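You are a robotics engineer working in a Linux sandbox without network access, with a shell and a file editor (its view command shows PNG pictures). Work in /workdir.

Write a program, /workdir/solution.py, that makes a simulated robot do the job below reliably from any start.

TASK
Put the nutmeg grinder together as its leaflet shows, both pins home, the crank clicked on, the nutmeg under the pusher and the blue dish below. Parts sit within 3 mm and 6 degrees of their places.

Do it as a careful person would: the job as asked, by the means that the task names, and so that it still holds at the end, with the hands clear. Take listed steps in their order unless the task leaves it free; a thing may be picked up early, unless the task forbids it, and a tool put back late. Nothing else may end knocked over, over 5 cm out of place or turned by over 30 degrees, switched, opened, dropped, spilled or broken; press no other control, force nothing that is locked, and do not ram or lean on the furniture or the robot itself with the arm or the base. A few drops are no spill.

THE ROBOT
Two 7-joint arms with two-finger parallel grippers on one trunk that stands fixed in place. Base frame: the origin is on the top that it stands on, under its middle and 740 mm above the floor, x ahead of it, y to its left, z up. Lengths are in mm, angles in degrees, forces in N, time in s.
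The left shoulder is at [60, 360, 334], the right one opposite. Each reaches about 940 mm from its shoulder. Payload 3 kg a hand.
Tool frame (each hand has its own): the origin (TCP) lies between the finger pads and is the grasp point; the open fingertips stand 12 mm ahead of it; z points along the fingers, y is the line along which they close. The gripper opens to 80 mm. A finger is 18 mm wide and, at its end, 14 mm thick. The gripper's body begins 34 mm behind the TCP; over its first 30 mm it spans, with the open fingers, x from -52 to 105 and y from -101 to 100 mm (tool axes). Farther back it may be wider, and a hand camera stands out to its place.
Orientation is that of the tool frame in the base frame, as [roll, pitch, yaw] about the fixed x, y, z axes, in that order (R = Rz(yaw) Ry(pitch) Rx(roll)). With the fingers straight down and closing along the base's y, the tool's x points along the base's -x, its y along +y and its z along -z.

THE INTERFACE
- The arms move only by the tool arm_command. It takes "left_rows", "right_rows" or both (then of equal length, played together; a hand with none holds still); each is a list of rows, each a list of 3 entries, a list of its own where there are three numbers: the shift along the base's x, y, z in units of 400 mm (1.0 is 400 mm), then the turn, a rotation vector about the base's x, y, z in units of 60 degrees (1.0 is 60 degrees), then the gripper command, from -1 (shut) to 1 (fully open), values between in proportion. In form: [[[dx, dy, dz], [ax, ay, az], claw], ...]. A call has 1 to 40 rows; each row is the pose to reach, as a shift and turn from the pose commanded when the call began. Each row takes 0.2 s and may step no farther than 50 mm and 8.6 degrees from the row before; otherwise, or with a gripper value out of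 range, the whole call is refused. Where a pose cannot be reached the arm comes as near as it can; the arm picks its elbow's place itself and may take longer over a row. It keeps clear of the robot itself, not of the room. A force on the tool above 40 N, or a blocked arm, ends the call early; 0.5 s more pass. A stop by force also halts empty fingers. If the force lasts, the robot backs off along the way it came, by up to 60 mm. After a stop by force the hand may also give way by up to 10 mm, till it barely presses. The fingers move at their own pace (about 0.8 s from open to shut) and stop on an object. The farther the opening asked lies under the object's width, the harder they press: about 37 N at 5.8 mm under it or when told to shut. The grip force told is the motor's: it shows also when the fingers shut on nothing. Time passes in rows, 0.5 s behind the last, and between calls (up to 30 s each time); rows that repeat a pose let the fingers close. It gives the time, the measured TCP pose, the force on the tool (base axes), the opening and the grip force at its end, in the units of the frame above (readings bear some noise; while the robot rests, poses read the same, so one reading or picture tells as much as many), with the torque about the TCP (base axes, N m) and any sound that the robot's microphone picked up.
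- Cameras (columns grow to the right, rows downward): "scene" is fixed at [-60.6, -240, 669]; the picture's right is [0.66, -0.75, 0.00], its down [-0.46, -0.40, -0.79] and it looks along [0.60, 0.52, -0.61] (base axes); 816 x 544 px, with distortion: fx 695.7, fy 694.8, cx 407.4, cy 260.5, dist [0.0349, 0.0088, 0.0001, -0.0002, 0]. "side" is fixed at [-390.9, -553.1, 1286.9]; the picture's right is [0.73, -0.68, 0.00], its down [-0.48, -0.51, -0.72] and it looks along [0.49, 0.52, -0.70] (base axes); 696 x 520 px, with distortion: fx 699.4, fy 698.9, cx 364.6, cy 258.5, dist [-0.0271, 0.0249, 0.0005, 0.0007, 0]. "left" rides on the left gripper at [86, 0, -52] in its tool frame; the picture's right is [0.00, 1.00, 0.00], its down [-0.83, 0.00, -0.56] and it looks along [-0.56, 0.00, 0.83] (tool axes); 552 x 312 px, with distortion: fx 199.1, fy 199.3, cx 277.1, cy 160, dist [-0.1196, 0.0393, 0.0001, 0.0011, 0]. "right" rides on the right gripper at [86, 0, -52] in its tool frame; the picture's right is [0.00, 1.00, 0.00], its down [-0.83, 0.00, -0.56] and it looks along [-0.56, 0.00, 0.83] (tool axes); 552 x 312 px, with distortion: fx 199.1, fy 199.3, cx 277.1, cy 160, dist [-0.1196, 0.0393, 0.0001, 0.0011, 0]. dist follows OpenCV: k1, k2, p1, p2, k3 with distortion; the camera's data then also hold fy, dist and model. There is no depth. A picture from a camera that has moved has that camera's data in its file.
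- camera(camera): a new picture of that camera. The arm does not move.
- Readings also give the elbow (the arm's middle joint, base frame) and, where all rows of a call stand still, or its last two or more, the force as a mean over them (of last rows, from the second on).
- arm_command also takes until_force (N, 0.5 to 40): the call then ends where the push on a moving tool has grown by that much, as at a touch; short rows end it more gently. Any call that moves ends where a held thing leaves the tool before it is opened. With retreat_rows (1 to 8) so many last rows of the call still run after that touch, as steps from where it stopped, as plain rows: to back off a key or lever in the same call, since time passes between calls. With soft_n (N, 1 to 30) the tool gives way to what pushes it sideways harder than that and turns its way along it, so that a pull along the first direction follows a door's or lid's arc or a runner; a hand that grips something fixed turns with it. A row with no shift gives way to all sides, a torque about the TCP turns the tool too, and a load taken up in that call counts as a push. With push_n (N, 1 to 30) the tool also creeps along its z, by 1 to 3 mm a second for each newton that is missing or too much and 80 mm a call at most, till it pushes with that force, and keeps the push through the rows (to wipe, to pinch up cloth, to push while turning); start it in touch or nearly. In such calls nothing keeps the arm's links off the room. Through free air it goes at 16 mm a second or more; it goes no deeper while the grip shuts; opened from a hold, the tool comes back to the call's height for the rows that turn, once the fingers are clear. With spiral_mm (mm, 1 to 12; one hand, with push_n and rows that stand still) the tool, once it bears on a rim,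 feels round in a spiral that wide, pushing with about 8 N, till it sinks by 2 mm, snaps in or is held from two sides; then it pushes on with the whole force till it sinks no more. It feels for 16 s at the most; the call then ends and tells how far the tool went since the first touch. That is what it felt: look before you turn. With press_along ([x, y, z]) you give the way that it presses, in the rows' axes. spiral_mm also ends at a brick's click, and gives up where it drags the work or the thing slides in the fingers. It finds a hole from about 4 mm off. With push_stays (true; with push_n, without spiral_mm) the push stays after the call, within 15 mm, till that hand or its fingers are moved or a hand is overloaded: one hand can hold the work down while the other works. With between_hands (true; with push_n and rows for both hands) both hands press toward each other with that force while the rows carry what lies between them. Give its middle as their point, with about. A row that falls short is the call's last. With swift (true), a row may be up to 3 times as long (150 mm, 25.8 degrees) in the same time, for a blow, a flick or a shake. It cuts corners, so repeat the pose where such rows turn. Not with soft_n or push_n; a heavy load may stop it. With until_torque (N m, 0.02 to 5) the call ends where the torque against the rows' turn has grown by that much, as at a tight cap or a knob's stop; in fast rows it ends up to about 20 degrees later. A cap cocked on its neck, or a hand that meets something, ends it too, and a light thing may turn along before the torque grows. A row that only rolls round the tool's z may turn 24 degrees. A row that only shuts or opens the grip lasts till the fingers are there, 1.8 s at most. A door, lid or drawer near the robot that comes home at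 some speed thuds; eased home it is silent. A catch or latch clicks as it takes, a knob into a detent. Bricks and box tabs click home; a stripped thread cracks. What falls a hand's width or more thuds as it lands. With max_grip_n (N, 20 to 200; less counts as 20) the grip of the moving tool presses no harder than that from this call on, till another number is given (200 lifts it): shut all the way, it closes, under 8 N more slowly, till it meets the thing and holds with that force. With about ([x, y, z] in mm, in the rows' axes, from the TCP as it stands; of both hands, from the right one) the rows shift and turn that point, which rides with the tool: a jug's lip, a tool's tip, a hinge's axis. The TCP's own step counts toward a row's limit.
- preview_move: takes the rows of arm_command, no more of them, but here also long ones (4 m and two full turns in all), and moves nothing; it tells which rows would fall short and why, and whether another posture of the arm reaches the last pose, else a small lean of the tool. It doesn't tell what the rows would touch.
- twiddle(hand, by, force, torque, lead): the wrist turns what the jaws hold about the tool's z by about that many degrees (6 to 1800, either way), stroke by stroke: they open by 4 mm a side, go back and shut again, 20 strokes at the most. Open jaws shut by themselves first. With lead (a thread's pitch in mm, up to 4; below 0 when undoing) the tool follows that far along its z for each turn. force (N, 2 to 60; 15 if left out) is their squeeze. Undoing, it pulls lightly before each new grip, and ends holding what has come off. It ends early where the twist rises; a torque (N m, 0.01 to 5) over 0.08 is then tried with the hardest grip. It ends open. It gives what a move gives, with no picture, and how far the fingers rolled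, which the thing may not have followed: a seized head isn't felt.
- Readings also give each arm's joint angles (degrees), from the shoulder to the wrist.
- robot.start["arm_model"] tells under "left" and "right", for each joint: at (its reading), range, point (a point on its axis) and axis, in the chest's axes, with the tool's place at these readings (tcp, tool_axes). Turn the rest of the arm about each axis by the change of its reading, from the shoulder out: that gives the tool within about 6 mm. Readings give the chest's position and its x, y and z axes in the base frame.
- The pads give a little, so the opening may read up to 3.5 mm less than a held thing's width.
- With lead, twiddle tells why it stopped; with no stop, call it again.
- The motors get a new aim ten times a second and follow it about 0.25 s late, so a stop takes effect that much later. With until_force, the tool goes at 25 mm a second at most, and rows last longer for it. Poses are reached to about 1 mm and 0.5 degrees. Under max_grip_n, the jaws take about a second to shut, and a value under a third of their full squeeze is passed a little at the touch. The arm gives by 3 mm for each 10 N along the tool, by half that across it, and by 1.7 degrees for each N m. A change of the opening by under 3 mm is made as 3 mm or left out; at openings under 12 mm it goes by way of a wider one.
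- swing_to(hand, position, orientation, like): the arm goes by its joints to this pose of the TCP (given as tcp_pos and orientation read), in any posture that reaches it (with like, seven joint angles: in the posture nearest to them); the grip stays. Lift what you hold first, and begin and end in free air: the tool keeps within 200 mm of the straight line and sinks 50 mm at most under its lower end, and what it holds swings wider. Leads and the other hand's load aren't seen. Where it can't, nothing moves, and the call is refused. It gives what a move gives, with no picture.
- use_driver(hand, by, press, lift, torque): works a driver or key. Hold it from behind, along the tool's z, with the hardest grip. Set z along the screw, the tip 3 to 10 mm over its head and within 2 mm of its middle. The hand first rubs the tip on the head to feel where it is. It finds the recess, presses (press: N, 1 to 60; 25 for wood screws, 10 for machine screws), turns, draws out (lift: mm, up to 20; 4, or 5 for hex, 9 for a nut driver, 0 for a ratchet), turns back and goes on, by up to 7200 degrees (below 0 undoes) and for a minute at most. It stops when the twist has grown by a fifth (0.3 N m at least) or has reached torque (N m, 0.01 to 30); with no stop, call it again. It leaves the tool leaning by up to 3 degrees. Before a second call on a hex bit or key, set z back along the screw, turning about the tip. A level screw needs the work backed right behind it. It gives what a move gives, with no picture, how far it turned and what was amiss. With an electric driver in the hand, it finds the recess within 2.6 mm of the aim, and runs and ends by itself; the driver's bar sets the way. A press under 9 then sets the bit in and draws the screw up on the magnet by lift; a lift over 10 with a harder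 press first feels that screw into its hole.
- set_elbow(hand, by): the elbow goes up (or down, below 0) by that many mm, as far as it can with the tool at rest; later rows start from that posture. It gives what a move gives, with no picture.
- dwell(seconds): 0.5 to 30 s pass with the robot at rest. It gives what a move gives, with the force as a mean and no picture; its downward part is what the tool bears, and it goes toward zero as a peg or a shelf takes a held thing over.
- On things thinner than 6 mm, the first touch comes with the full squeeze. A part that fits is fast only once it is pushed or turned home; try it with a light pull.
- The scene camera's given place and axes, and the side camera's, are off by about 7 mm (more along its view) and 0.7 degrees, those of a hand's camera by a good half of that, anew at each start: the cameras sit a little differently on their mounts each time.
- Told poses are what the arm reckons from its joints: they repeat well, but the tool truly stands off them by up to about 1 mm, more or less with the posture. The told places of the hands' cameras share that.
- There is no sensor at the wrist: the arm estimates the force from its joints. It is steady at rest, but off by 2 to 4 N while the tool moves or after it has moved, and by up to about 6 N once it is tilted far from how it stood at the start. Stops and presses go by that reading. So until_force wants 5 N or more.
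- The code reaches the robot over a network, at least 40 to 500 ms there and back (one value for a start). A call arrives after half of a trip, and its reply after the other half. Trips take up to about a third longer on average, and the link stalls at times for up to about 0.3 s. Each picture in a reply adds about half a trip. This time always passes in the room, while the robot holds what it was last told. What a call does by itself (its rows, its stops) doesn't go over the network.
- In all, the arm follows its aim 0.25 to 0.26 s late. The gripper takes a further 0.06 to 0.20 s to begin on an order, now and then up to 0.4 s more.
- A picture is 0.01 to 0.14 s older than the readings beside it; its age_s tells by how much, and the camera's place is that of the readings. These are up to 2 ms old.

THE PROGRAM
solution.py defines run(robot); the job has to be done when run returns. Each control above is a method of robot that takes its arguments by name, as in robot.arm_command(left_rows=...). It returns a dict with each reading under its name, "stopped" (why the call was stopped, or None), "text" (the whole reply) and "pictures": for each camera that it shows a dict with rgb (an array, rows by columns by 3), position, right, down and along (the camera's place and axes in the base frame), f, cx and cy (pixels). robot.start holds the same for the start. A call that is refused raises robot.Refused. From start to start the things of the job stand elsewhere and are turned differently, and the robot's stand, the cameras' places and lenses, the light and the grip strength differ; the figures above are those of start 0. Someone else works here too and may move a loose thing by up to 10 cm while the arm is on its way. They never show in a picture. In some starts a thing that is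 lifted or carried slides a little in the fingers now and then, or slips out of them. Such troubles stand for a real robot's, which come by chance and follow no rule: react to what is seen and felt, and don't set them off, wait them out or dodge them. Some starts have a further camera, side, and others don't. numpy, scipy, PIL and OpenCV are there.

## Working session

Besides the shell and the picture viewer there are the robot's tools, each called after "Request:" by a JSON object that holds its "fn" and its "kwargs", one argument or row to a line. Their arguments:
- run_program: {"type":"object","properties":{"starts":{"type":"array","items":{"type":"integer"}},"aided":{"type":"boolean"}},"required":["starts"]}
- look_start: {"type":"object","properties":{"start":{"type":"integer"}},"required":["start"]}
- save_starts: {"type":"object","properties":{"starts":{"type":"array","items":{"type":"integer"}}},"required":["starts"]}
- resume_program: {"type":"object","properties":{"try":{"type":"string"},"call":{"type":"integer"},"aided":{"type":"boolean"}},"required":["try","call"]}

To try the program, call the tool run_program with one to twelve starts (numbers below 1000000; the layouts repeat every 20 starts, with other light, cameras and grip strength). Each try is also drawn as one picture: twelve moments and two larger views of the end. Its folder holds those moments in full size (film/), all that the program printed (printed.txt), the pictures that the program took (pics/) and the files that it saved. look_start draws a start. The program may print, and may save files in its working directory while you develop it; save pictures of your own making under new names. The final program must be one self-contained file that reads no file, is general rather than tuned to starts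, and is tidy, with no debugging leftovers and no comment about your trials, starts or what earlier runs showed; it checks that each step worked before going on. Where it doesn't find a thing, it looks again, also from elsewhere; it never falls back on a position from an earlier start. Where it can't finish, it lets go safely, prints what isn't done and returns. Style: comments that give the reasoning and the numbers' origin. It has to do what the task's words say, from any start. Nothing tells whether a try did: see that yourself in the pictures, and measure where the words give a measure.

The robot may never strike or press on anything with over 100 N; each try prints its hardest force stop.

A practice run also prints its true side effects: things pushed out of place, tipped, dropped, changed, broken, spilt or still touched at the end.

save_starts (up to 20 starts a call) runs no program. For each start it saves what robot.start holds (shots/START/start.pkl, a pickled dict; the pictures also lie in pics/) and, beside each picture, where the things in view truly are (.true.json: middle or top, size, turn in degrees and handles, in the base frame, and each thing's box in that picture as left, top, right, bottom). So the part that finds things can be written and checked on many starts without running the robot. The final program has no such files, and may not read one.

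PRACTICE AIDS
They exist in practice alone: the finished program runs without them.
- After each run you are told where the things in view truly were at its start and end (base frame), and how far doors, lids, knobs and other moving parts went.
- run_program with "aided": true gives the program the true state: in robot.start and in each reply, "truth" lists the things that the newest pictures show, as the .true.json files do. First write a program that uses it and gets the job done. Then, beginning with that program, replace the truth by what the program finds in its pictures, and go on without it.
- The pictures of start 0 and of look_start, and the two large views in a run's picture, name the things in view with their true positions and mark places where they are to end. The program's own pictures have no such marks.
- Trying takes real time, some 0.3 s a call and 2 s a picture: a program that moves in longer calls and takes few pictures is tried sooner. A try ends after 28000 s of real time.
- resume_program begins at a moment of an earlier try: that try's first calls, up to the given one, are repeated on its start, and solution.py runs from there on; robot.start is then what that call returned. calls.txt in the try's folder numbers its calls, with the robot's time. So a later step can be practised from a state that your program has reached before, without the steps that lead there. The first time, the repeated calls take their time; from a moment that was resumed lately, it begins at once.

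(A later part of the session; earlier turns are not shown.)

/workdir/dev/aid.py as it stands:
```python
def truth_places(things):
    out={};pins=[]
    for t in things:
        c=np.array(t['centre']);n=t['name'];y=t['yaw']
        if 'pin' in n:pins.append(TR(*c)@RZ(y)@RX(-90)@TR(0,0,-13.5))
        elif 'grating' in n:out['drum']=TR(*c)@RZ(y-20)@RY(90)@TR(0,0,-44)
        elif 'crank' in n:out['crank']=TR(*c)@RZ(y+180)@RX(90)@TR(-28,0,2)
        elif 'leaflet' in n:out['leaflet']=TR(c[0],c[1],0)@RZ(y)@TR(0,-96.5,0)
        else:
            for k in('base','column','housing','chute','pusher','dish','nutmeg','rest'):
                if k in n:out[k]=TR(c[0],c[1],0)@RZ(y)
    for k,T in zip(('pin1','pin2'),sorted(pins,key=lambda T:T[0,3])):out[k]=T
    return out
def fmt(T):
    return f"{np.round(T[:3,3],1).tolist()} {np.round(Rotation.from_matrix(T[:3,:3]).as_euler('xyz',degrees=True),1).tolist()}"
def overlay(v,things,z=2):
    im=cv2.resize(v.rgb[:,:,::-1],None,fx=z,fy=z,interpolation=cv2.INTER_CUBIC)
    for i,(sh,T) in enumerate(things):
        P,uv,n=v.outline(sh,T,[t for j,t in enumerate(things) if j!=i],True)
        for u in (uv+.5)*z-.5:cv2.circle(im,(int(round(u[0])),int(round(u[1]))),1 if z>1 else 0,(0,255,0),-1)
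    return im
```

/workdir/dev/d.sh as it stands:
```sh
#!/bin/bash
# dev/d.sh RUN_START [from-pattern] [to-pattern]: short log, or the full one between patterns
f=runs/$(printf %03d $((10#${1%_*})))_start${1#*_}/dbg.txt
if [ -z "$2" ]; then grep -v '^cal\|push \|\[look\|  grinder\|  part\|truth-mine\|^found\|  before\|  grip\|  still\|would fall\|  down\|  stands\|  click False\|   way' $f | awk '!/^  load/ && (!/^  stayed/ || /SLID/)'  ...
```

Request:
{"fn": "run_program", "kwargs": {
  "starts": [53,54,55,56,57,58,59,60,61,62,63,64]
}}

```text
start 53: the program ran to its end; ended at 1059 s after 666 calls; force stops 0; side effects: none; picture: runs/063_start53/film.png
truly, at the start (base frame, mm): iron grinder base middle [368.0, 352.0, 20.0], turned -175.0 degrees; square column middle [213.0, 293.0, 40.0], turned -115.0 degrees; lock pin middle [455.0, 176.0, 19.0], turned 0.0 degrees; grinder housing middle [220.0, 414.0, 47.0], turned -70.0 degrees; lock pin middle [505.0, 176.0, 19.0], turned 0.0 degrees; grating drum middle [579.0, 191.0, 39.0], turned -159.0 degrees; feed chute middle [515.0, 426.0, 21.0], turned -99.0 degrees; round nutmeg middle [295.0, 242.0, 11.0], turned -39.0 degrees; wooden pusher middle [575.0, 328.0, 30.0], turned 77.0 degrees; blue catch dish middle [629.0, 414.0, 12.0], turned 113.0 degrees; red grinder crank middle [226.0, 173.0, 14.0], turned -96.0 degrees; grinder leaflet middle [441.0, 576.0, 133.0], turned 2.0 degrees; drum rest middle [519.0, 191.0, 11.0], turned 0.0 degrees
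truly, at the end (base frame, mm): iron grinder base middle [389.0, 352.0, 20.0], turned 2.0 degrees; square column middle [355.0, 351.0, 56.0], turned 2.0 degrees; lock pin middle [355.0, 341.0, 29.0], turned 1.0 degrees; grinder housing middle [353.0, 350.0, 119.0], turned 2.0 degrees; lock pin middle [355.0, 341.0, 83.0], turned 1.0 degrees; grating drum middle [352.0, 350.0, 124.0], turned 93.0 degrees; feed chute middle [355.0, 351.0, 175.0], turned -178.0 degrees; round nutmeg middle [355.0, 355.0, 157.0], turned -35.0 degrees; wooden pusher middle [356.0, 350.0, 197.0], turned 2.0 degrees; blue catch dish middle [422.0, 353.0, 23.0], turned 144.0 degrees; red grinder crank middle [301.0, 348.0, 96.0], turned -54.0 degrees

start 54: the program ran to its end; ended at 1518 s after 885 calls; force stops 1, the hardest at 40 N; side effects: none; picture: runs/063_start54/film.png
truly, at the start (base frame, mm): iron grinder base middle [474.0, 355.0, 20.0], turned -151.0 degrees; square column middle [274.0, 372.0, 40.0], turned 135.0 degrees; lock pin middle [392.0, 155.0, 19.0], turned 5.0 degrees; grinder housing middle [253.0, 284.0, 47.0], turned 18.0 degrees; lock pin middle [442.0, 159.0, 19.0], turned 5.0 degrees; grating drum middle [515.0, 179.0, 39.0], turned -155.0 degrees; feed chute middle [662.0, 282.0, 21.0], turned 63.0 degrees; round nutmeg middle [306.0, 436.0, 11.0], turned -65.0 degrees; wooden pusher middle [645.0, 421.0, 30.0], turned 22.0 degrees; blue catch dish middle [665.0, 135.0, 12.0], turned -90.0 degrees; red grinder crank middle [214.0, 155.0, 14.0], turned -65.0 degrees; grinder leaflet middle [457.0, 581.0, 133.0], turned -1.0 degrees; drum rest middle [456.0, 175.0, 11.0], turned 5.0 degrees
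truly, at the end (base frame, mm): iron grinder base middle [474.0, 374.0, 20.0], turned -1.0 degrees; square column middle [440.0, 375.0, 56.0], turned -1.0 degrees; lock pin middle [439.0, 366.0, 29.0], turned -1.0 degrees; grinder housing middle [438.0, 374.0, 119.0], turned -1.0 degrees; lock pin middle [440.0, 365.0, 83.0], turned -1.0 degrees; grating drum middle [438.0, 374.0, 124.0], turned 89.0 degrees; feed chute middle [441.0, 375.0, 175.0], turned -1.0 degrees; round nutmeg middle [442.0, 378.0, 157.0], turned -64.0 degrees; wooden pusher middle [440.0, 374.0, 197.0], turned -1.0 degrees; blue catch dish middle [507.0, 373.0, 24.0], turned 149.0 degrees; red grinder crank middle [387.0, 375.0, 97.0], turned 55.0 degrees
making room: the left arm did not get where it was sent (stopped in row 2 (left hand): the force on the tool passed its limit at 40 N (the readings are from after the stop); the commanded pose is now the measured one)
pin2: the pin2 does not go in
crank: the crank slipped out of the fingers

start 55: the program ran to its end; ended at 1061 s after 716 calls; force stops 0; side effects: none; picture: runs/063_start55/film.png
truly, at the start (base frame, mm): iron grinder base middle [445.0, 350.0, 20.0], turned 2.0 degrees; square column middle [283.0, 420.0, 40.0], turned 34.0 degrees; lock pin middle [383.0, 159.0, 19.0], turned -2.0 degrees; grinder housing middle [216.0, 315.0, 47.0], turned -163.0 degrees; lock pin middle [433.0, 157.0, 19.0], turned -2.0 degrees; grating drum middle [509.0, 170.0, 39.0], turned -161.0 degrees; feed chute middle [300.0, 278.0, 21.0], turned -89.0 degrees; round nutmeg middle [423.0, 262.0, 11.0], turned 125.0 degrees; wooden pusher middle [572.0, 286.0, 30.0], turned 68.0 degrees; blue catch dish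 middle [609.0, 390.0, 12.0], turned 75.0 degrees; red grinder crank middle [229.0, 221.0, 14.0], turned -97.0 degrees; grinder leaflet middle [440.0, 583.0, 133.0], turned 0.0 degrees; drum rest middle [449.0, 171.0, 11.0], turned -2.0 degrees
truly, at the end (base frame, mm): iron grinder base middle [405.0, 350.0, 20.0], turned 0.0 degrees; square column middle [371.0, 350.0, 56.0], turned 0.0 degrees; lock pin middle [371.0, 341.0, 29.0], turned -1.0 degrees; grinder housing middle [369.0, 350.0, 119.0], turned 0.0 degrees; lock pin middle [371.0, 341.0, 83.0], turned 0.0 degrees; grating drum middle [369.0, 350.0, 124.0], turned 91.0 degrees; feed chute middle [372.0, 351.0, 175.0], turned 90.0 degrees; round nutmeg middle [373.0, 354.0, 157.0], turned 97.0 degrees; wooden pusher middle [372.0, 350.0, 197.0], turned 0.0 degrees; blue catch dish middle [437.0, 350.0, 23.0], turned 45.0 degrees; red grinder crank middle [318.0, 350.0, 97.0], turned 39.0 degrees
pusher: the pusher has slid in the fingers
dish: the dish has slid in the fingers

start 56: the program ran to its end; ended at 1142 s after 687 calls; force stops 0; side effects: none; picture: runs/063_start56/film.png
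truly, at the start (base frame, mm): iron grinder base middle [393.0, 338.0, 20.0], turned 158.0 degrees; square column middle [198.0, 105.0, 40.0], turned 153.0 degrees; lock pin middle [362.0, 136.0, 19.0], turned 1.0 degrees; grinder housing middle [232.0, 324.0, 47.0], turned -10.0 degrees; lock pin middle [412.0, 136.0, 19.0], turned 1.0 degrees; grating drum middle [487.0, 152.0, 39.0], turned -159.0 degrees; feed chute middle [626.0, 443.0, 21.0], turned -45.0 degrees; round nutmeg middle [208.0, 186.0, 11.0], turned -93.0 degrees; wooden pusher middle [653.0, 284.0, 30.0], turned -4.0 degrees; blue catch dish middle [551.0, 316.0, 12.0], turned -14.0 degrees; red grinder crank middle [259.0, 175.0, 14.0], turned -90.0 degrees; grinder leaflet middle [400.0, 584.0, 133.0], turned 0.0 degrees; drum rest middle [427.0, 151.0, 11.0], turned 1.0 degrees
truly, at the end (base frame, mm): iron grinder base middle [393.0, 338.0, 20.0], turned 0.0 degrees; square column middle [359.0, 337.0, 56.0], turned 180.0 degrees; lock pin middle [359.0, 328.0, 29.0], turned -1.0 degrees; grinder housing middle [358.0, 337.0, 119.0], turned 0.0 degrees; lock pin middle [360.0, 328.0, 83.0], turned 1.0 degrees; grating drum middle [358.0, 337.0, 124.0], turned 91.0 degrees; feed chute middle [359.0, 337.0, 175.0], turned 0.0 degrees; round nutmeg middle [361.0, 341.0, 157.0], turned -91.0 degrees; wooden pusher middle [359.0, 336.0, 197.0], turned -90.0 degrees; blue catch dish middle [427.0, 337.0, 23.0], turned 17.0 degrees; red grinder crank middle [306.0, 337.0, 96.0], turned -65.0 degrees
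pusher: the pusher has slid in the fingers

start 57: the program ran to its end; ended at 1906 s after 988 calls; force stops 0; side effects: none; picture: runs/063_start57/film.png
truly, at the start (base frame, mm): iron grinder base middle [435.0, 277.0, 20.0], turned -177.0 degrees; square column middle [181.0, 174.0, 40.0], turned -84.0 degrees; lock pin middle [432.0, 116.0, 19.0], turned 0.0 degrees; grinder housing middle [261.0, 324.0, 47.0], turned 165.0 degrees; lock pin middle [482.0, 116.0, 19.0], turned 0.0 degrees; grating drum middle [557.0, 131.0, 39.0], turned -160.0 degrees; feed chute middle [583.0, 226.0, 21.0], turned 178.0 degrees; round nutmeg middle [586.0, 299.0, 11.0], turned 39.0 degrees; wooden pusher middle [634.0, 359.0, 30.0], turned 47.0 degrees; blue catch dish middle [710.0, 179.0, 12.0], turned 138.0 degrees; red grinder crank middle [250.0, 177.0, 14.0], turned -80.0 degrees; grinder leaflet middle [379.0, 529.0, 133.0], turned 1.0 degrees; drum rest middle [497.0, 131.0, 11.0], turned 0.0 degrees
truly, at the end (base frame, mm): iron grinder base middle [479.0, 345.0, 20.0], turned 0.0 degrees; square column middle [445.0, 344.0, 56.0], turned -180.0 degrees; lock pin middle [445.0, 335.0, 83.0], turned 0.0 degrees; grinder housing middle [443.0, 344.0, 119.0], turned 0.0 degrees; lock pin middle [445.0, 335.0, 29.0], turned 1.0 degrees; grating drum middle [443.0, 344.0, 124.0], turned 91.0 degrees; feed chute middle [445.0, 344.0, 175.0], turned -180.0 degrees; round nutmeg middle [445.0, 348.0, 157.0], turned 9.0 degrees; wooden pusher middle [444.0, 343.0, 197.0], turned 0.0 degrees; blue catch dish middle [511.0, 345.0, 23.0], turned 48.0 degrees; red grinder crank middle [392.0, 343.0, 97.0], turned 49.0 degrees
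making room: the base slipped out of the fingers
making room: the base slipped out of the fingers
column: the column has slid in the fingers
column: the column has slid in the fingers
column: the column has slid in the fingers
pin1: the pin1 has slid in the fingers
dish: the dish has slid in the fingers
dish: the dish has slid in the fingers

start 58: the program ran to its end; ended at 1169 s after 737 calls; force stops 0; side effects: none; picture: runs/063_start58/film.png
truly, at the start (base frame, mm): iron grinder base middle [346.0, 347.0, 20.0], turned 81.0 degrees; square column middle [215.0, 260.0, 40.0], turned 153.0 degrees; lock pin middle [407.0, 148.0, 19.0], turned -2.0 degrees; grinder housing middle [159.0, 521.0, 47.0], turned -39.0 degrees; lock pin middle [457.0, 146.0, 19.0], turned -2.0 degrees; grating drum middle [532.0, 158.0, 39.0], turned -162.0 degrees; feed chute middle [517.0, 374.0, 21.0], turned 159.0 degrees; round nutmeg middle [540.0, 319.0, 11.0], turned -42.0 degrees; wooden pusher middle [458.0, 330.0, 30.0], turned -71.0 degrees; blue catch dish middle [619.0, 404.0, 12.0], turned 125.0 degrees; red grinder crank middle [301.0, 149.0, 14.0], turned -84.0 degrees; grinder leaflet middle [438.0, 581.0, 133.0], turned 0.0 degrees; drum rest middle [472.0, 160.0, 11.0], turned -2.0 degrees
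truly, at the end (base frame, mm): iron grinder base middle [307.0, 345.0, 20.0], turned 14.0 degrees; square column middle [274.0, 336.0, 56.0], turned -165.0 degrees; lock pin middle [277.0, 327.0, 29.0], turned 14.0 degrees; grinder housing middle [272.0, 336.0, 119.0], turned 15.0 degrees; lock pin middle [276.0, 328.0, 83.0], turned 16.0 degrees; grating drum middle [271.0, 336.0, 124.0], turned 106.0 degrees; feed chute middle [273.0, 336.0, 175.0], turned -165.0 degrees; round nutmeg middle [272.0, 340.0, 157.0], turned 125.0 degrees; wooden pusher middle [274.0, 336.0, 197.0], turned 105.0 degrees; blue catch dish middle [339.0, 353.0, 23.0], turned 169.0 degrees; red grinder crank middle [222.0, 323.0, 96.0], turned -48.0 degrees
looking: the base has moved between the pictures

start 59: the program ran to its end; ended at 1431 s after 847 calls; force stops 0; side effects: none; picture: runs/063_start59/film.png
truly, at the start (base frame, mm): iron grinder base middle [466.0, 373.0, 20.0], turned 171.0 degrees; square column middle [197.0, 212.0, 40.0], turned -105.0 degrees; lock pin middle [367.0, 199.0, 19.0], turned 2.0 degrees; grinder housing middle [193.0, 450.0, 47.0], turned -167.0 degrees; lock pin middle [417.0, 200.0, 19.0], turned 2.0 degrees; grating drum middle [491.0, 217.0, 39.0], turned -158.0 degrees; feed chute middle [626.0, 477.0, 21.0], turned 170.0 degrees; round nutmeg middle [674.0, 282.0, 11.0], turned -93.0 degrees; wooden pusher middle [601.0, 298.0, 30.0], turned 59.0 degrees; blue catch dish middle [624.0, 389.0, 12.0], turned 85.0 degrees; red grinder crank middle [261.0, 226.0, 14.0], turned -92.0 degrees; grinder leaflet middle [455.0, 611.0, 133.0], turned 0.0 degrees; drum rest middle [431.0, 215.0, 11.0], turned 2.0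 degrees
truly, at the end (base frame, mm): iron grinder base middle [445.0, 390.0, 20.0], turned 0.0 degrees; square column middle [411.0, 390.0, 56.0], turned 180.0 degrees; lock pin middle [412.0, 380.0, 83.0], turned 0.0 degrees; grinder housing middle [410.0, 389.0, 119.0], turned 0.0 degrees; lock pin middle [412.0, 381.0, 29.0], turned 0.0 degrees; grating drum middle [410.0, 389.0, 124.0], turned 90.0 degrees; feed chute middle [412.0, 390.0, 175.0], turned 89.0 degrees; round nutmeg middle [412.0, 390.0, 157.0], turned -93.0 degrees; wooden pusher middle [412.0, 390.0, 198.0], turned -91.0 degrees; blue catch dish middle [479.0, 390.0, 23.0], turned -5.0 degrees; red grinder crank middle [358.0, 390.0, 96.0], turned -72.0 degrees
drum: the drum is not seen on the grinder
pusher: the pusher has slid in the fingers

start 60: the program ran to its end; ended at 1028 s after 704 calls; force stops 0; side effects: none; picture: runs/063_start60/film.png
truly, at the start (base frame, mm): iron grinder base middle [438.0, 352.0, 20.0], turned 0.0 degrees; square column middle [305.0, 348.0, 40.0], turned 3.0 degrees; lock pin middle [385.0, 147.0, 19.0], turned 11.0 degrees; grinder housing middle [184.0, 179.0, 47.0], turned -108.0 degrees; lock pin middle [434.0, 157.0, 19.0], turned 11.0 degrees; grating drum middle [505.0, 185.0, 39.0], turned -149.0 degrees; feed chute middle [656.0, 302.0, 21.0], turned 90.0 degrees; round nutmeg middle [228.0, 291.0, 11.0], turned 177.0 degrees; wooden pusher middle [355.0, 443.0, 30.0], turned 177.0 degrees; blue catch dish middle [568.0, 309.0, 12.0], turned -136.0 degrees; red grinder crank middle [265.0, 178.0, 14.0], turned -90.0 degrees; grinder leaflet middle [452.0, 581.0, 133.0], turned 0.0 degrees; drum rest middle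 [446.0, 174.0, 11.0], turned 11.0 degrees
truly, at the end (base frame, mm): iron grinder base middle [438.0, 353.0, 20.0], turned -1.0 degrees; square column middle [404.0, 353.0, 56.0], turned -1.0 degrees; lock pin middle [404.0, 344.0, 29.0], turned -1.0 degrees; grinder housing middle [402.0, 353.0, 119.0], turned -1.0 degrees; lock pin middle [404.0, 344.0, 83.0], turned -2.0 degrees; grating drum middle [402.0, 353.0, 124.0], turned 89.0 degrees; feed chute middle [405.0, 353.0, 175.0], turned -1.0 degrees; round nutmeg middle [404.0, 357.0, 157.0], turned 176.0 degrees; wooden pusher middle [405.0, 352.0, 197.0], turned 179.0 degrees; blue catch dish middle [472.0, 352.0, 23.0], turned -106.0 degrees; red grinder crank middle [351.0, 353.0, 96.0], turned 68.0 degrees
crank: the crank has slid in the fingers

start 61: the program ran to its end; ended at 1249 s after 676 calls; force stops 0; side effects: none; picture: runs/063_start61/film.png
truly, at the start (base frame, mm): iron grinder base middle [433.0, 438.0, 20.0], turned -90.0 degrees; square column middle [195.0, 451.0, 40.0], turned -121.0 degrees; lock pin middle [418.0, 267.0, 19.0], turned 0.0 degrees; grinder housing middle [280.0, 418.0, 47.0], turned -80.0 degrees; lock pin middle [468.0, 267.0, 19.0], turned 0.0 degrees; grating drum middle [543.0, 282.0, 39.0], turned -160.0 degrees; feed chute middle [583.0, 496.0, 21.0], turned 6.0 degrees; round nutmeg middle [337.0, 228.0, 11.0], turned -141.0 degrees; wooden pusher middle [563.0, 383.0, 30.0], turned 100.0 degrees; blue catch dish middle [640.0, 418.0, 12.0], turned -56.0 degrees; red grinder crank middle [272.0, 296.0, 14.0], turned -89.0 degrees; grinder leaflet middle [396.0, 647.0, 133.0], turned -2.0 degrees; drum rest middle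 [483.0, 282.0, 11.0], turned 0.0 degrees
truly, at the end (base frame, mm): iron grinder base middle [434.0, 438.0, 20.0], turned -1.0 degrees; square column middle [400.0, 438.0, 56.0], turned 179.0 degrees; lock pin middle [399.0, 429.0, 83.0], turned -1.0 degrees; grinder housing middle [397.0, 438.0, 119.0], turned -1.0 degrees; lock pin middle [400.0, 429.0, 29.0], turned -2.0 degrees; grating drum middle [397.0, 438.0, 124.0], turned 90.0 degrees; feed chute middle [399.0, 438.0, 175.0], turned 0.0 degrees; round nutmeg middle [400.0, 442.0, 157.0], turned -50.0 degrees; wooden pusher middle [399.0, 437.0, 197.0], turned 90.0 degrees; blue catch dish middle [467.0, 437.0, 23.0], turned -27.0 degrees; red grinder crank middle [346.0, 438.0, 96.0], turned 36.0 degrees
nutmeg: not where it was: nutmeg
nutmeg: not where it was: nutmeg

start 62: the program ran to its end; ended at 1007 s after 722 calls; force stops 0; side effects: none; picture: runs/063_start62/film.png
truly, at the start (base frame, mm): iron grinder base middle [365.0, 346.0, 20.0], turned 139.0 degrees; square column middle [198.0, 375.0, 40.0], turned -179.0 degrees; lock pin middle [412.0, 158.0, 19.0], turned 2.0 degrees; grinder housing middle [173.0, 231.0, 47.0], turned -96.0 degrees; lock pin middle [462.0, 159.0, 19.0], turned 2.0 degrees; grating drum middle [537.0, 176.0, 39.0], turned -158.0 degrees; feed chute middle [638.0, 117.0, 21.0], turned -89.0 degrees; round nutmeg middle [170.0, 134.0, 11.0], turned 114.0 degrees; wooden pusher middle [689.0, 405.0, 30.0], turned -67.0 degrees; blue catch dish middle [618.0, 364.0, 12.0], turned -168.0 degrees; red grinder crank middle [263.0, 152.0, 14.0], turned -89.0 degrees; grinder leaflet middle [452.0, 560.0, 133.0], turned 0.0 degrees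; drum rest middle [477.0, 174.0, 11.0], turned 2.0 degrees
truly, at the end (base frame, mm): iron grinder base middle [386.0, 327.0, 20.0], turned 0.0 degrees; square column middle [352.0, 326.0, 56.0], turned -180.0 degrees; lock pin middle [352.0, 317.0, 83.0], turned 1.0 degrees; grinder housing middle [350.0, 326.0, 119.0], turned 0.0 degrees; lock pin middle [352.0, 318.0, 29.0], turned 1.0 degrees; grating drum middle [350.0, 326.0, 124.0], turned 90.0 degrees; feed chute middle [353.0, 325.0, 175.0], turned -90.0 degrees; round nutmeg middle [353.0, 322.0, 157.0], turned 114.0 degrees; wooden pusher middle [353.0, 326.0, 198.0], turned -180.0 degrees; blue catch dish middle [418.0, 326.0, 23.0], turned -137.0 degrees; red grinder crank middle [298.0, 326.0, 96.0], turned 12.0 degrees
drum: the drum has slid in the fingers

start 63: the program ran to its end; ended at 1108 s after 629 calls; force stops 0; side effects: none; picture: runs/063_start63/film.png
truly, at the start (base frame, mm): iron grinder base middle [380.0, 453.0, 20.0], turned 88.0 degrees; square column middle [250.0, 443.0, 40.0], turned 125.0 degrees; lock pin middle [398.0, 257.0, 19.0], turned 3.0 degrees; grinder housing middle [174.0, 522.0, 47.0], turned -99.0 degrees; lock pin middle [447.0, 259.0, 19.0], turned 3.0 degrees; grating drum middle [522.0, 277.0, 39.0], turned -157.0 degrees; feed chute middle [666.0, 389.0, 21.0], turned 123.0 degrees; round nutmeg middle [635.0, 249.0, 11.0], turned 8.0 degrees; wooden pusher middle [617.0, 483.0, 30.0], turned -121.0 degrees; blue catch dish middle [513.0, 400.0, 12.0], turned -55.0 degrees; red grinder crank middle [265.0, 322.0, 14.0], turned -111.0 degrees; grinder leaflet middle [473.0, 670.0, 133.0], turned 4.0 degrees; drum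 rest middle [462.0, 274.0, 11.0], turned 3.0 degrees
truly, at the end (base frame, mm): iron grinder base middle [398.0, 492.0, 20.0], turned 3.0 degrees; square column middle [364.0, 490.0, 56.0], turned 3.0 degrees; lock pin middle [365.0, 480.0, 29.0], turned 3.0 degrees; grinder housing middle [362.0, 489.0, 119.0], turned 2.0 degrees; lock pin middle [364.0, 480.0, 83.0], turned 3.0 degrees; grating drum middle [362.0, 489.0, 124.0], turned 92.0 degrees; feed chute middle [364.0, 489.0, 175.0], turned 2.0 degrees; round nutmeg middle [366.0, 493.0, 157.0], turned -18.0 degrees; wooden pusher middle [364.0, 489.0, 198.0], turned -88.0 degrees; blue catch dish middle [429.0, 493.0, 23.0], turned -51.0 degrees; red grinder crank middle [311.0, 488.0, 96.0], turned -83.0 degrees

start 64: the program ran to its end; ended at 1251 s after 696 calls; force stops 0; side effects: none; picture: runs/063_start64/film.png
truly, at the start (base frame, mm): iron grinder base middle [396.0, 313.0, 20.0], turned -4.0 degrees; square column middle [265.0, 282.0, 40.0], turned 33.0 degrees; lock pin middle [427.0, 154.0, 19.0], turned 1.0 degrees; grinder housing middle [192.0, 266.0, 47.0], turned -170.0 degrees; lock pin middle [477.0, 155.0, 19.0], turned 1.0 degrees; grating drum middle [552.0, 170.0, 39.0], turned -159.0 degrees; feed chute middle [526.0, 295.0, 21.0], turned 55.0 degrees; round nutmeg middle [238.0, 149.0, 11.0], turned 119.0 degrees; wooden pusher middle [598.0, 317.0, 30.0], turned -32.0 degrees; blue catch dish middle [682.0, 348.0, 12.0], turned 124.0 degrees; red grinder crank middle [294.0, 184.0, 14.0], turned -87.0 degrees; grinder leaflet middle [445.0, 554.0, 133.0], turned 0.0 degrees; drum rest middle [492.0, 169.0, 11.0], turned 1.0 degrees
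truly, at the end (base frame, mm): iron grinder base middle [396.0, 313.0, 20.0], turned -4.0 degrees; square column middle [362.0, 315.0, 56.0], turned -4.0 degrees; lock pin middle [361.0, 306.0, 29.0], turned -5.0 degrees; grinder housing middle [360.0, 315.0, 119.0], turned -3.0 degrees; lock pin middle [362.0, 306.0, 83.0], turned -2.0 degrees; grating drum middle [360.0, 315.0, 124.0], turned 87.0 degrees; feed chute middle [363.0, 315.0, 175.0], turned -3.0 degrees; round nutmeg middle [364.0, 319.0, 157.0], turned 119.0 degrees; wooden pusher middle [362.0, 315.0, 197.0], turned -3.0 degrees; blue catch dish middle [430.0, 311.0, 23.0], turned 151.0 degrees; red grinder crank middle [308.0, 318.0, 97.0], turned 61.0 degrees
crank: the crank has slid in the fingers
crank: not where it was: crank
```

```bash
cd /workdir; dev/d.sh 063_54 | cut -c1-900 | head -12; sed -n '1,/TROUBLE/p' runs/063_start54/dbg.txt | tail -30 | cut -c1-200
```

```text
 |  swing [ 14. -23.   0. 144.   0.  58.  14.] [ 0.  0. -0. -0. -0.  0.  0.] [0.5 0.2] 4.1 |  swing [ -5. -22.  -0. 112.   4.  50.  83.] [-0.  0.  0. -0. -0.  0.  0.] [0.5 0.2] 73.5 |  swing [ 14. -23.   0. 144.   0.  58.  14.] [-0.  0.  0. -0.  0.  0. -0.] [0.2 0.1] 162.9
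take base left 8.0 0 |  stop: arm_command stopped in row 2 (left hand): the force on the tool passed its limit at 40 N (the readings are from after the stop); the commande
TROUBLE making room the left arm did not get where it was sent (stopped in row 2 (left hand): the force on the tool passed its limit at 40 N (the read
take base left 8.0 0
take column left 8.0 0 | peck 0 True 0.0 | seen column 0.6 [0.3 0.4 0.4] 357.0
done column [0.3 0.4 0.4] 357.0
take pin1 left 4.6 0 | peck 0 True 0.3 | seen pin1 0.58 [0.3 0.  0.3] 406.4 | pushed left 0.3 6.0 from 2.3 | seen pin1 0.52 [-0.1  0.1  1.2] 430.0
done pin1 [-0.1  0.1  1.2] 430.0
take housing left 8.0 0 | peck 0 True 0.1 | seen housing 0.61 [-0.2  0.1  0.3] 480.4
done housing [-0.2  0.1  0.3] 480.4
take pin2 left 5.6 8 | peck 0 True 37.1 | peck 1 True 38.1 | peck 2 True 37.7 | peck 3 True 38.0 | peck 4 True 37.8 | peck 5 True 37.8 | peck 6 True 37.8 | peck 7 True 38.1 | peck 8 True 37.9 | peck 9 True 37.8 | peck 10 True 37.9 | peck 11 True 37.8 | peck 12 True 37.6
TROUBLE pin2 the pin2 does not go in 339
   swing [ 14. -23.   0. 144.   0.  58.  14.] [ 0.  0. -0. -0. -0.  0.  0.] [0.5 0.2] 4.1
  [look 0 call 6 t 10]
  [look 1 call 8 t 15]
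  [look 2 call 11 t 19]
  [look 3 call 13 t 22]
  [look 4 call 17 t 28]
  [look 5 call 20 t 35]
cal [array([-0.04,  2.55, -3.45, -0.14, -0.03,  0.03]), array([0., 0., 0., 0., 0., 0.])] {'base': 0.66, 'dish': 0.51, 'chute': 0.63}
cal [array([ 0.08,  2.42, -3.76, -0.16, -0.05,  0.04]), array([0., 0., 0., 0., 0., 0.])] {'base': 0.65, 'dish': 0.51, 'chute': 0.63, 'crank': 0.6, 'housing': 0.55, 'pin1': 0.52, 'pin2': 0.52, 'drum': 
cal [array([ 0.18,  2.38, -3.8 , -0.16, -0.06,  0.04]), array([0., 0., 0., 0., 0., 0.])] {'base': 0.65, 'dish': 0.5, 'chute': 0.63, 'crank': 0.6, 'housing': 0.55, 'pin1': 0.52, 'pin2': 0.52, 'drum': 0
  [look 6 call 22 t 51]
  [look 7 call 27 t 61]
cal [array([-0.24,  2.41, -3.55, -0.17,  0.  ,  0.06]), array([0., 0., 0., 0., 0., 0.])] {'base': 0.63, 'dish': 0.5, 'chute': 0.62, 'crank': 0.59, 'housing': 0.53, 'pin1': 0.49, 'pin2': 0.5, 'drum': 0
   swing [ -5. -22.  -0. 112.   4.  50.  83.] [-0.  0.  0. -0. -0.  0.  0.] [0.5 0.2] 73.5
  [look 8 call 37 t 86]
cal [array([-0.23,  2.4 , -3.58, -0.17,  0.  ,  0.06]), array([2.82, 2.8 , 6.54, 0.11, 0.1 , 0.02])] {'base': 0.63, 'dish': 0.5, 'chute': 0.62, 'crank': 0.59, 'housing': 0.54, 'pin1': 0.5, 'pin2': 0.5
  [look 9 call 42 t 103]
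cal [array([-0.39,  2.25, -3.56, -0.18,  0.01,  0.01]), array([2.61, 4.21, 6.79, 0.11, 0.18, 0.02])] {'base': 0.63, 'dish': 0.5, 'chute': 0.63, 'crank': 0.59, 'housing': 0.54, 'pin1': 0.5, 'pin2': 0.5
  [look 10 call 50 t 124]
cal [array([-0.47,  2.11, -3.58, -0.2 ,  0.  , -0.04]), array([ 2.78,  3.46,  6.56,  0.07,  0.12, -0.07])] {'base': 0.63, 'dish': 0.5, 'chute': 0.63, 'crank': 0.6, 'housing': 0.53, 'pin1': 0.48, 'pin2
found {'base': ([474.0, 355.0], -151), 'dish': ([666.0, 135.0], 0), 'chute': ([662.0, 282.0], 63), 'leaflet': ([456.0, 484.0], -1), 'crank': ([227.0, 130.0], 115), 'housing': ([254.0, 285.0], 18), 'pi
   swing [ 14. -23.   0. 144.   0.  58.  14.] [-0.  0.  0. -0.  0.  0. -0.] [0.2 0.1] 162.9
take base left 8.0 0 [503.4, 371.5, 32.0] [-180.0, -15.0, 118.7] -> [420.0, 355.5, 32.0] [-180.0, -15.0, -90.8]
  [look 11 call 60 t 171]
  before [ 0.6  0.1  0.   0.   0.  -0.1] 0.6 439
  grip 43.9 [ 0.6 -1.8  2.7] [ -0.4  22.9   0.  139.9 -29.5  27.4 -34.4]
  [look 12 call 68 t 182]
  load base [-0.4 -0.2 -0.3 -0.1 -0.1 -0. ] 0.55 378 43.9
   stop: arm_command stopped in row 2 (left hand): the force on the tool passed its limit at 40 N (the readings are from after the stop); the commanded pose is now the measured one
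TROUBLE making room the left arm did not get where it was sent (stopped in row 2 (left hand): the force on the tool passed its limit at 40 N (the readings are from after the stop); the commanded pose 
```

```bash
cd /workdir && cat /tmp/t70a.txt /tmp/t70b.txt | wc -l; grep -h "NONE\|EXC\|!" /tmp/t70a.txt /tmp/t70b.txt | cut -c1-420
```

```text
45
```

```bash
cd /workdir && dev/d.sh 063_54 "take pin2" "done pin2" | grep -v "^  still" | head -120
```

```text
take pin2 left 5.6 8 [444.3, 127.4, 27.0] [180.0, -55.0, 94.7] -> [439.9, 326.8, 90.5] [-179.5, -55.4, 88.8]
  [look 49 call 248 t 489]
  before [-0.3  0.1 -0.   0.   0.   0.5] 0.44 126
  grip 17.3 [-0.3  1.9  1.4] [ 31.1  41.2  13.3 112.8 -40.8  80.3 -12.5]
  [look 50 call 256 t 499]
  load pin2 [-0.1 -0.  -0.   0.1 -0.  -0. ] 0.48 72 17.3
  [look 51 call 259 t 503]
  stayed 0.87 60 
  load pin2 [-0.2  0.1 -0.  -0.1 -0.   0. ] 0.56 74 17.3
  [look 52 call 261 t 506]
  stayed 0.57 69 
  load pin2 [-0.1 -0.1 -0.1  0.1  0.  -0.1] 0.46 72 17.1
  grinder [-0.1  0.  -0.   0.   0.   0.2] 0.51 520
  part housing [ 0.3 -0.3 -0.2 -0.3  0.1  0. ] 0.56 186 0.0
  [look 53 call 264 t 510]
  stayed 0.85 61 
  load pin2 [-0.1 -0.1  0.1  0.1 -0.1 -0. ] 0.49 72 17.1
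  grinder [-0.2  0.2 -0.   0.   0.  -0.2] 0.56 481
  part housing [ 0.2 -0.2 -0.1 -0.2 -0.  -0.1] 0.55 126 0.0
  [look 54 call 267 t 513]
  stayed 1.0 59 
  load pin2 [-0.1 -0.  -0.   0.   0.   0. ] 0.47 72 17.1
  grinder [ 0.1  0.  -0.   0.   0.  -0. ] 0.57 471
  part housing [ 0.1 -0.1 -0.  -0.  -0.1  0.1] 0.57 127 0.0
  [look 55 call 270 t 516]
  stayed 0.97 63 
  load pin2 [-0.   0.  -0.  -0.   0.1  0. ] 0.51 72 17.1
  grinder [ 0.2 -0.  -0.   0.   0.  -0.2] 0.54 457
  part housing [ 0.   0.  -0.1 -0.3  0.   0.2] 0.56 117 0.0
  peck 0 True 37.1 [-0.  -0.4] [ 0.1 -0.5  0.7]
  [look 56 call 277 t 524]
  stayed 0.81 70 
  load pin2 [-0.2 -0.  -0.1  0.  -0.  -0. ] 0.54 66 17.1
  grinder [-0.4  0.4  0.  -0.  -0.  -0.4] 0.54 448
  part housing [-0.1  0.3  0.1 -0.1 -0.   0.4] 0.54 118 0.0
  peck 1 True 38.1 [ 0.8 -0.3] [-0.2 -1.5 -0.6]
  peck 2 True 37.7 [-1.7 -0.8] [-0.3 -2.6  1.2]
  peck 3 True 38.0 [-0.1  0.5] [ 0.6 -1.5  0.9]
  peck 4 True 37.8 [-0.5 -1.5] [-0.5 -2.7 -0.5]
  [look 57 call 296 t 549]
  stayed 0.98 60 
  load pin2 [-0.  -0.  -0.1  0.   0.1 -0. ] 0.53 72 17.1
  grinder [ 0.2 -0.1  0.  -0.  -0.   0. ] 0.56 447
  part housing [-0.   0.2 -0.  -0.   0.1  0.1] 0.55 120 0.0
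  peck 5 True 37.8 [-1.   0.4] [-0.9 -3.   1.4]
  peck 6 True 37.8 [ 0.2 -1.4] [ 0.1 -2.5 -0.4]
  peck 7 True 38.1 [ 1.8 -0.2] [-0.5 -0.8  0.9]
  peck 8 True 37.9 [-1.9 -1.2] [ 0.7 -1.4  2. ]
  [look 58 call 315 t 574]
  stayed 0.98 66 
  load pin2 [ 0.1 -0.1  0.   0.2  0.1 -0.1] 0.52 72 17.1
  grinder [-0.3  0.1  0.  -0.  -0.   0. ] 0.55 456
  part housing [-0.1  0.2 -0.  -0.2 -0.  -0. ] 0.61 119 0.0
  peck 9 True 37.8 [0.1 1.3] [ 2.8 -0.3  1.4]
  peck 10 True 37.9 [ 0.2 -2.1] [ 0.8 -1.3  1.1]
  peck 11 True 37.8 [-1.7 -0.1] [ 0.3 -2.5  1.2]
  peck 12 True 37.6 [ 1.4 -0.6] [0.4 0.1 1.9]
  [look 59 call 334 t 598]
  stayed 0.91 67 
  load pin2 [-0.  -0.1 -0.   0.1  0.1 -0. ] 0.45 72 17.1
  grinder [-0.1 -0.1 -0.   0.   0.  -0. ] 0.55 463
  part housing [ 0.  -0.  -0.1  0.2  0.  -0. ] 0.54 118 0.0
TROUBLE pin2 the pin2 does not go in 339
  down [443.0, 145.2, 22.2] [-89.9, 0.1, 5.5] [ 1.4 -1.9  1.4]
  [look 60 call 347 t 620]
  stands [-0.2  0.6 -0.   0.   0.  -0.9] 0.48
  [look 61 call 349 t 624]
  [look 62 call 351 t 629]
  [look 63 call 354 t 634]
  [look 64 call 356 t 636]
  [look 65 call 359 t 641]
  [look 66 call 362 t 648]
take pin2 left 5.6 8 [443.4, 128.1, 27.0] [180.0, -55.0, 94.5] -> [439.6, 327.2, 90.8] [-179.5, -54.5, 88.9]
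  [look 67 call 368 t 656]
  before [ 0.   0.1 -0.  -0.   0.  -0.2] 0.47 126
  grip 17.1 [1.5 0.6 0.2] [ 46.   40.1  -1.9 113.8 -33.1  75.4 -18.2]
  [look 68 call 375 t 665]
  load pin2 [-0.   0.1  0.1 -0.2 -0.   0.1] 0.37 72 17.1
  [look 69 call 377 t 667]
  stayed 0.74 54 
  load pin2 [-0.1  0.3  0.1 -0.6 -0.1  0.2] 0.46 71 17.1
  [look 70 call 379 t 671]
  stayed 0.86 64 
  load pin2 [-0.2  0.2 -0.1 -0.4  0.   0.2] 0.6 71 17.1
  grinder [ 0.2  0.2 -0.   0.  -0.   0.1] 0.56 514
  part housing [ 0.  -0.1 -0.1  0.2  0.  -0.1] 0.56 186 0.0
  [look 71 call 382 t 675]
  stayed 1.0 69 
  load pin2 [-0.2  0.3 -0.1 -0.5  0.   0.2] 0.61 71 17.1
  grinder [ 0.1 -0.1 -0.   0.  -0.  -0.1] 0.58 469
  part housing [-0.  -0.1  0.   0.1 -0.1  0. ] 0.59 124 0.0
  [look 72 call 385 t 678]
  stayed 1.0 66 
  load pin2 [-0.2  0.2  0.  -0.4 -0.1  0.2] 0.61 71 17.1
  grinder [-0.2  0.  -0.   0.  -0.  -0.1] 0.56 476
  part housing [-0.  -0.  -0.  -0.  -0.  -0.1] 0.57 127 0.0
  [look 73 call 388 t 681]
  stayed 0.94 70 
  load pin2 [-0.1  0.2  0.1 -0.5 -0.   0.2] 0.6 71 17.1
  grinder [ 0.2  0.2  0.   0.  -0.   0. ] 0.58 469
  part housing [ 0.  -0.   0.  -0.1 -0.  -0.1] 0.57 120 0.0
  peck 0 False 0.1 [-0.1  0.1] [-0.3  0.1 -0.5]
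  [look 74 call 397 t 697]
  grinder [ 0.  -0.  -0.   0.   0.   0.1] 0.49 622
  part column [-0.4  0.   0.   0.   0.2 -0. ] 0.5 15 0.0
  part housing [ 0.1  0.1  0.2  0.6 -0.1  0.1] 0.49 264 0.0
  part pin2 [-0.2 -1.2 -0.   0.3  0.3 -0.2] 0.52 86 1.0
  seen pin2 0.52 [9.2 0.1 0.4] 696.8
  pushed left 3.5 6.4 from 11.2
  [look 75 call 428 t 739]
  grinder [ 0.1 -0.1 -0.   0.   0.   0.1] 0.45 575
  part column [ 0.2 -0.8 -0.  -0.  -0.1  0. ] 0.43 18 0.0
  part housing [ 0.2 -0.2 -0.1 -0.3  0.1 -0.2] 0.53 101 0.0
  part pin2 [-0.1 -0.5 -0.   0.5  0.4 -0.3] 0.3 80 1.0
  seen pin2 0.3 [0.5 0.1 0.6] 739.3
  [look 76 call 433 t 750]
  grinder [-0.1 -0.2 -0.   0.  -0.  -0.1] 0.44 1473
  part column [ 0.2 -1.1 -0.  -0.2  0.1  0.3] 0.57 41 0.0
  part housing [-0.4  0.7  0.1  0.2 -0.3 -0.4] 0.47 468 0.0
  part pin2 [ 0.3 -0.7 -0.1  0.7  1.  -0.3] 0.37 174 1.0
```

```bash
cd /workdir && dev/d.sh 063_59 | grep -A3 "take drum" | cut -c1-900; echo; dev/d.sh 063_61 | sed -n '/done chute/,/done nutmeg/p' | cut -c1-700; echo; dev/d.sh 063_64 | sed -n '/done drum/,/done crank/p' | cut -c1-700; echo;  dev/d.sh 063_54 | sed -n '/done drum/,/done crank/p' | cut -c1-700
```

```text
take drum left 8.0 19 | peck 0 False 1.2 | seen drum 0.65 [19.7  0.3  0.9] 547.6 | pushed left 9.9 6.0 from 21.7 | seen drum 0.37 [22.7  0.5  0.3] 621.3 | seen drum 0.03 [0.9 0.6 0.6] 631.2 | seen drum 0.0 [1.3 0.3 0.1] 635.2 | seen drum 0.0 [1.4 0.5 0.5] 639.9
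TROUBLE drum the drum is not seen on the grinder 377
locate drum [(0.51, [655.0, 326.0, 24.0]), (0.2, [616.0, 425.0, 24.0]), (0.19, [236.0, 229.0, 34.0]), (0.15, [234.0, 228.0, 39.0])] | close [655. 326.  24.] 3 (0.57, [656.0, 325.0, 25.0])
refound drum [686.4, 318.5, 26.8] [-99.3, 72.4, 68.8]
--
take drum left 8.0 0
take drum left 8.0 19 | peck 0 False 0.3 | seen drum 0.62 [18.7  0.2  1. ] 809.6 | pushed left 9.6 6.1 from 20.7 | seen drum 0.57 [-0.2  1.2  1.7] 882.1
done drum [-0.2  1.2  1.7] 882.1 |  swing [ -5. -22.  -0. 112.   4.  50.  83.] [ 0.  0. -0.  0. -0. -0.  0.] [0.9 0.2] 899.7
take crank right 8.0 0 | peck 0 False 0.2 |  # 573 heard: snap | click 10.8 | seen crank 0.0 [0. 0. 0.] 1005.3 |  swing [ 14. -23.   0. 144.   0.  58.  14.] [-0.  0.  0. -0. -0.  0. -0.] [0.6 0.3] 1021.3 | seen crank 0.59 [-0.3  0.7  3.4] 1038.8 | plumb 3.8 ('left', np.float64(8.0), '[454.5, 389.9, 125.8] [-179.7, 35.0, 0.6]') | rim 49.9 [0.  0.8 2.6] | seen crank 0.0 [-0.  0.  0.] 1065.1 | seen crank 0.58 [0.2 0.3 0.7] 1074.0 | plumb -0.4 False
done crank [0.2 0.3 0.7] 1074.0

done chute [1.2 0.5 0.7] 947.0
take nutmeg left 4.1 48
TROUBLE nutmeg not where it was: nutmeg 510
take nutmeg left 4.2 48
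TROUBLE nutmeg not where it was: nutmeg 530
take nutmeg left 4.2 48 | peck 0 False -0.4 | seen nutmeg 0.0 [0. 0. 0.] 1071.5 | seen nutmeg 0.46 [1.5 1.7 0.3] 1088.3
done nutmeg [1.5 1.7 0.3] 1088.3

done drum [-0.2  0.9  1.5] 616.3
take crank right 5.2 0 | stayed 0.33 123 SLID
TROUBLE crank the crank has slid in the fingers 385 |  swing [ -5. -22.  -0. 112.   4.  50.  83.] [ 0. -0.  0.  0.  0. -0.  0.] [0.4 0.2] 743.3
take crank right 5.1 0
MISSED crank 198 0.09
TROUBLE crank not where it was: crank 426
locate crank [(0.65, [281.0, 252.0, 14.0]), (0.35, [278.0, 251.0, 14.0]), (0.32, [281.0, 251.0, 17.0]), (0.3, [280.0, 252.0, 15.0])] | close [281. 252.  14.] 3 (0.56, [281.0, 252.0, 14.0])
refound crank [284.0, 219.5, 14.0] [90.0, -0.0, 89.9] |  swing [ -5. -22.  -0. 112.   4.  50.  83.] [ 1. -0. -0.  0. -0. -0.  0.] [0.2 0.2] 838.8
take crank right 0.2 0 | peck 0 False -0.0 |  # 504 heard: snap | click 11.4 | seen crank 0.49 [2.3 0.5 0.4] 940.2 | seen crank 0.46 [0.4 1.1 1.1] 958.2 | plumb 0.4 False
done crank [0.4 1.1 1.1] 958.2

done drum [-0.2  0.8  1.2] 872.3 |  swing [ -5. -22.  -0. 112.   4.  50.  83.] [-0.  0.  0. -0. -0.  0. -0.] [0.3 0.2] 889.5
take crank right 7.9 0 |  stop: arm_command stopped in row 10 (right hand): the held thing left the tool; the commanded pose is now the measured one
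TROUBLE crank the crank slipped out of the fingers 539
locate crank [(0.61, [263.0, 204.0, 14.0]), (0.33, [263.0, 203.0, 17.0]), (0.32, [261.0, 201.0, 14.0]), (0.3, [262.0, 204.0, 15.0])] | close [263. 204.  14.] 3 (0.51, [263.0, 204.0, 14.0])
refound crank [283.3, 178.3, 14.0] [90.0, -0.0, 124.1]
take crank right 8.0 0 | peck 0 False 0.4 |  # 629 heard: snap | click 9.5 | seen crank 0.73 [0.2 0.1 4.2] 1110.8 |  swing [ 14. -23.   0. 144.   0.  58.  14.] [ 1. -0. -1.  0. -0.  0.  0.] [0.6 0.1] 1126.2 | plumb 4.2 ('left', np.float64(8.0), '[483.2, 372.8, 124.9] [-179.7, 34.6, -0.9]') | rim 49.9 [-0.5  1.4  1.6] | seen crank 0.0 [0. 0. 0.] 1157.2 | seen crank 0.47 [0.5 0.6 1. ] 1166.5 | plumb -1.1 False
done crank [0.5 0.6 1. ] 1166.5
```

```bash
cd /workdir && grep -n "look\|push\|seen drum\|part drum" runs/063_start59/dbg.txt | sed -n '/seen drum 0.65/,/seen drum 0.0 \[1.4/p' | tail -32 | cut -c1-100; cat dev/lg.py | head -20; ls runs/063_start59/film
```

```text
292:  push -6.7 1.6
293:  push -5.4 1.8
294:  push -4.5 1.4
295:  push -3.8 1.5
296:  push -2.7 1.3
297:  push -1.5 0.6
298:  push -0.4 0.3
299:  push 0.3 0.5
300:  push 1.3 0.4
301:  push 2.7 0.5
302:  push 3.6 0.6
303:  push 4.3 0.7
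304:  push 5.4 1.1
305:  push 6.4 1.4
306:  push 7.3 1.6
307:  push 8.1 1.8
308:  push 8.6 3.5
309:  push 9.5 4.5
310:  push 9.9 6.0
311:  pushed left 9.9 6.0 from 21.7
312:  [look 61 call 369 t 621]
316:  part drum [-1.3 -0.4 -0.4 -0.  -0.2  0.2] 0.57 76 0.0
317:  seen drum 0.37 [22.7  0.5  0.3] 621.3
318:  [look 62 call 373 t 631]
322:  part drum [-2.3  1.2 -0.2 -0.  -0.4 -0.4] 0.23 222 0.0
323:  seen drum 0.03 [0.9 0.6 0.6] 631.2
324:  [look 63 call 375 t 635]
328:  part drum [-1.   1.2 -0.3  0.   0.9 -0.8] 0.19 349 0.0
329:  seen drum 0.0 [1.3 0.3 0.1] 635.2
330:  [look 64 call 377 t 640]
334:  part drum [-3.2  2.  -0.3  0.   0.7 -0.2] 0.16 459 0.0
335:  seen drum 0.0 [1.4 0.5 0.5] 639.9
import sys;sys.path.insert(0,'/workdir/dev')
from core import *
exec(open('/workdir/dev/aid.py').read())
import pickle,glob
def load(run):
    r=str(run).split('_');d=glob.glob(f'/workdir/runs/{int(r[0]):03d}_'+('start'+r[1] if r[1:] else '*'))[0];out=[]
    for tag,pic,tool,w,places,ld,grip,fix in pickle.load(open(d+'/log.pkl','rb')):
        m=Mount(.2,.05);m.fix=fix;m.kept=fix.copy();v=View(pic,m,tool,w,[(SHAPES[ld],tool@grip)] if ld else []);v.load=ld;P=dict(places)
        if ld:P[ld]=tool@grip
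        out.append((tag,v,P))
    return out
if __name__=='__main__':
    L=load(sys.argv[1])
    if len(sys.argv)<3:print([(i,l[0][:20]) for i,l in enumerate(L)])
    else:
        z=float(sys.argv[3]) if len(sys.argv)>3 else 1.4
        ims=[]
        for i in map(int,sys.argv[2].split(',')):
            tag,v,P=L[i];im=overlay(v,[(SHAPES[k],T) for k,T in P.items()],2) if len(sys.argv)<5 else cv2.resize(v.rgb[:,:,::-1],None,fx=2,fy=2,interpolation=cv2.INTER_CUBIC)
            im=cv2.resize(im[:,150:-150],None,fx=z/2,fy=z/2,interpolation=cv2.INTER_AREA);cv2.putText(im,f'{i} {tag}',(5,20),0,.6,(255,0,255),2);ims.append(im)
00_0s.png
01_49s.png
02_88s.png
03_165s.png
04_236s.png
05_331s.png
06_513s.png
07_709s.png
08_919s.png
09_1074s.png
10_1256s.png
11_1431s.png
```

```bash
cd /workdir && python3 dev/lg.py 063_59 60,61,62,63 1.6 raw; sed -n 362,371p runs/063_start59/calls.txt
```

```text
362 610.8 s arm_command
363 612.2 s arm_command
364 613.5 s arm_command
365 615.0 s arm_command
366 616.3 s arm_command
367 617.7 s arm_command
368 621.3 s arm_command
369 621.6 s camera
370 625.9 s arm_command
371 629.5 s arm_command
```

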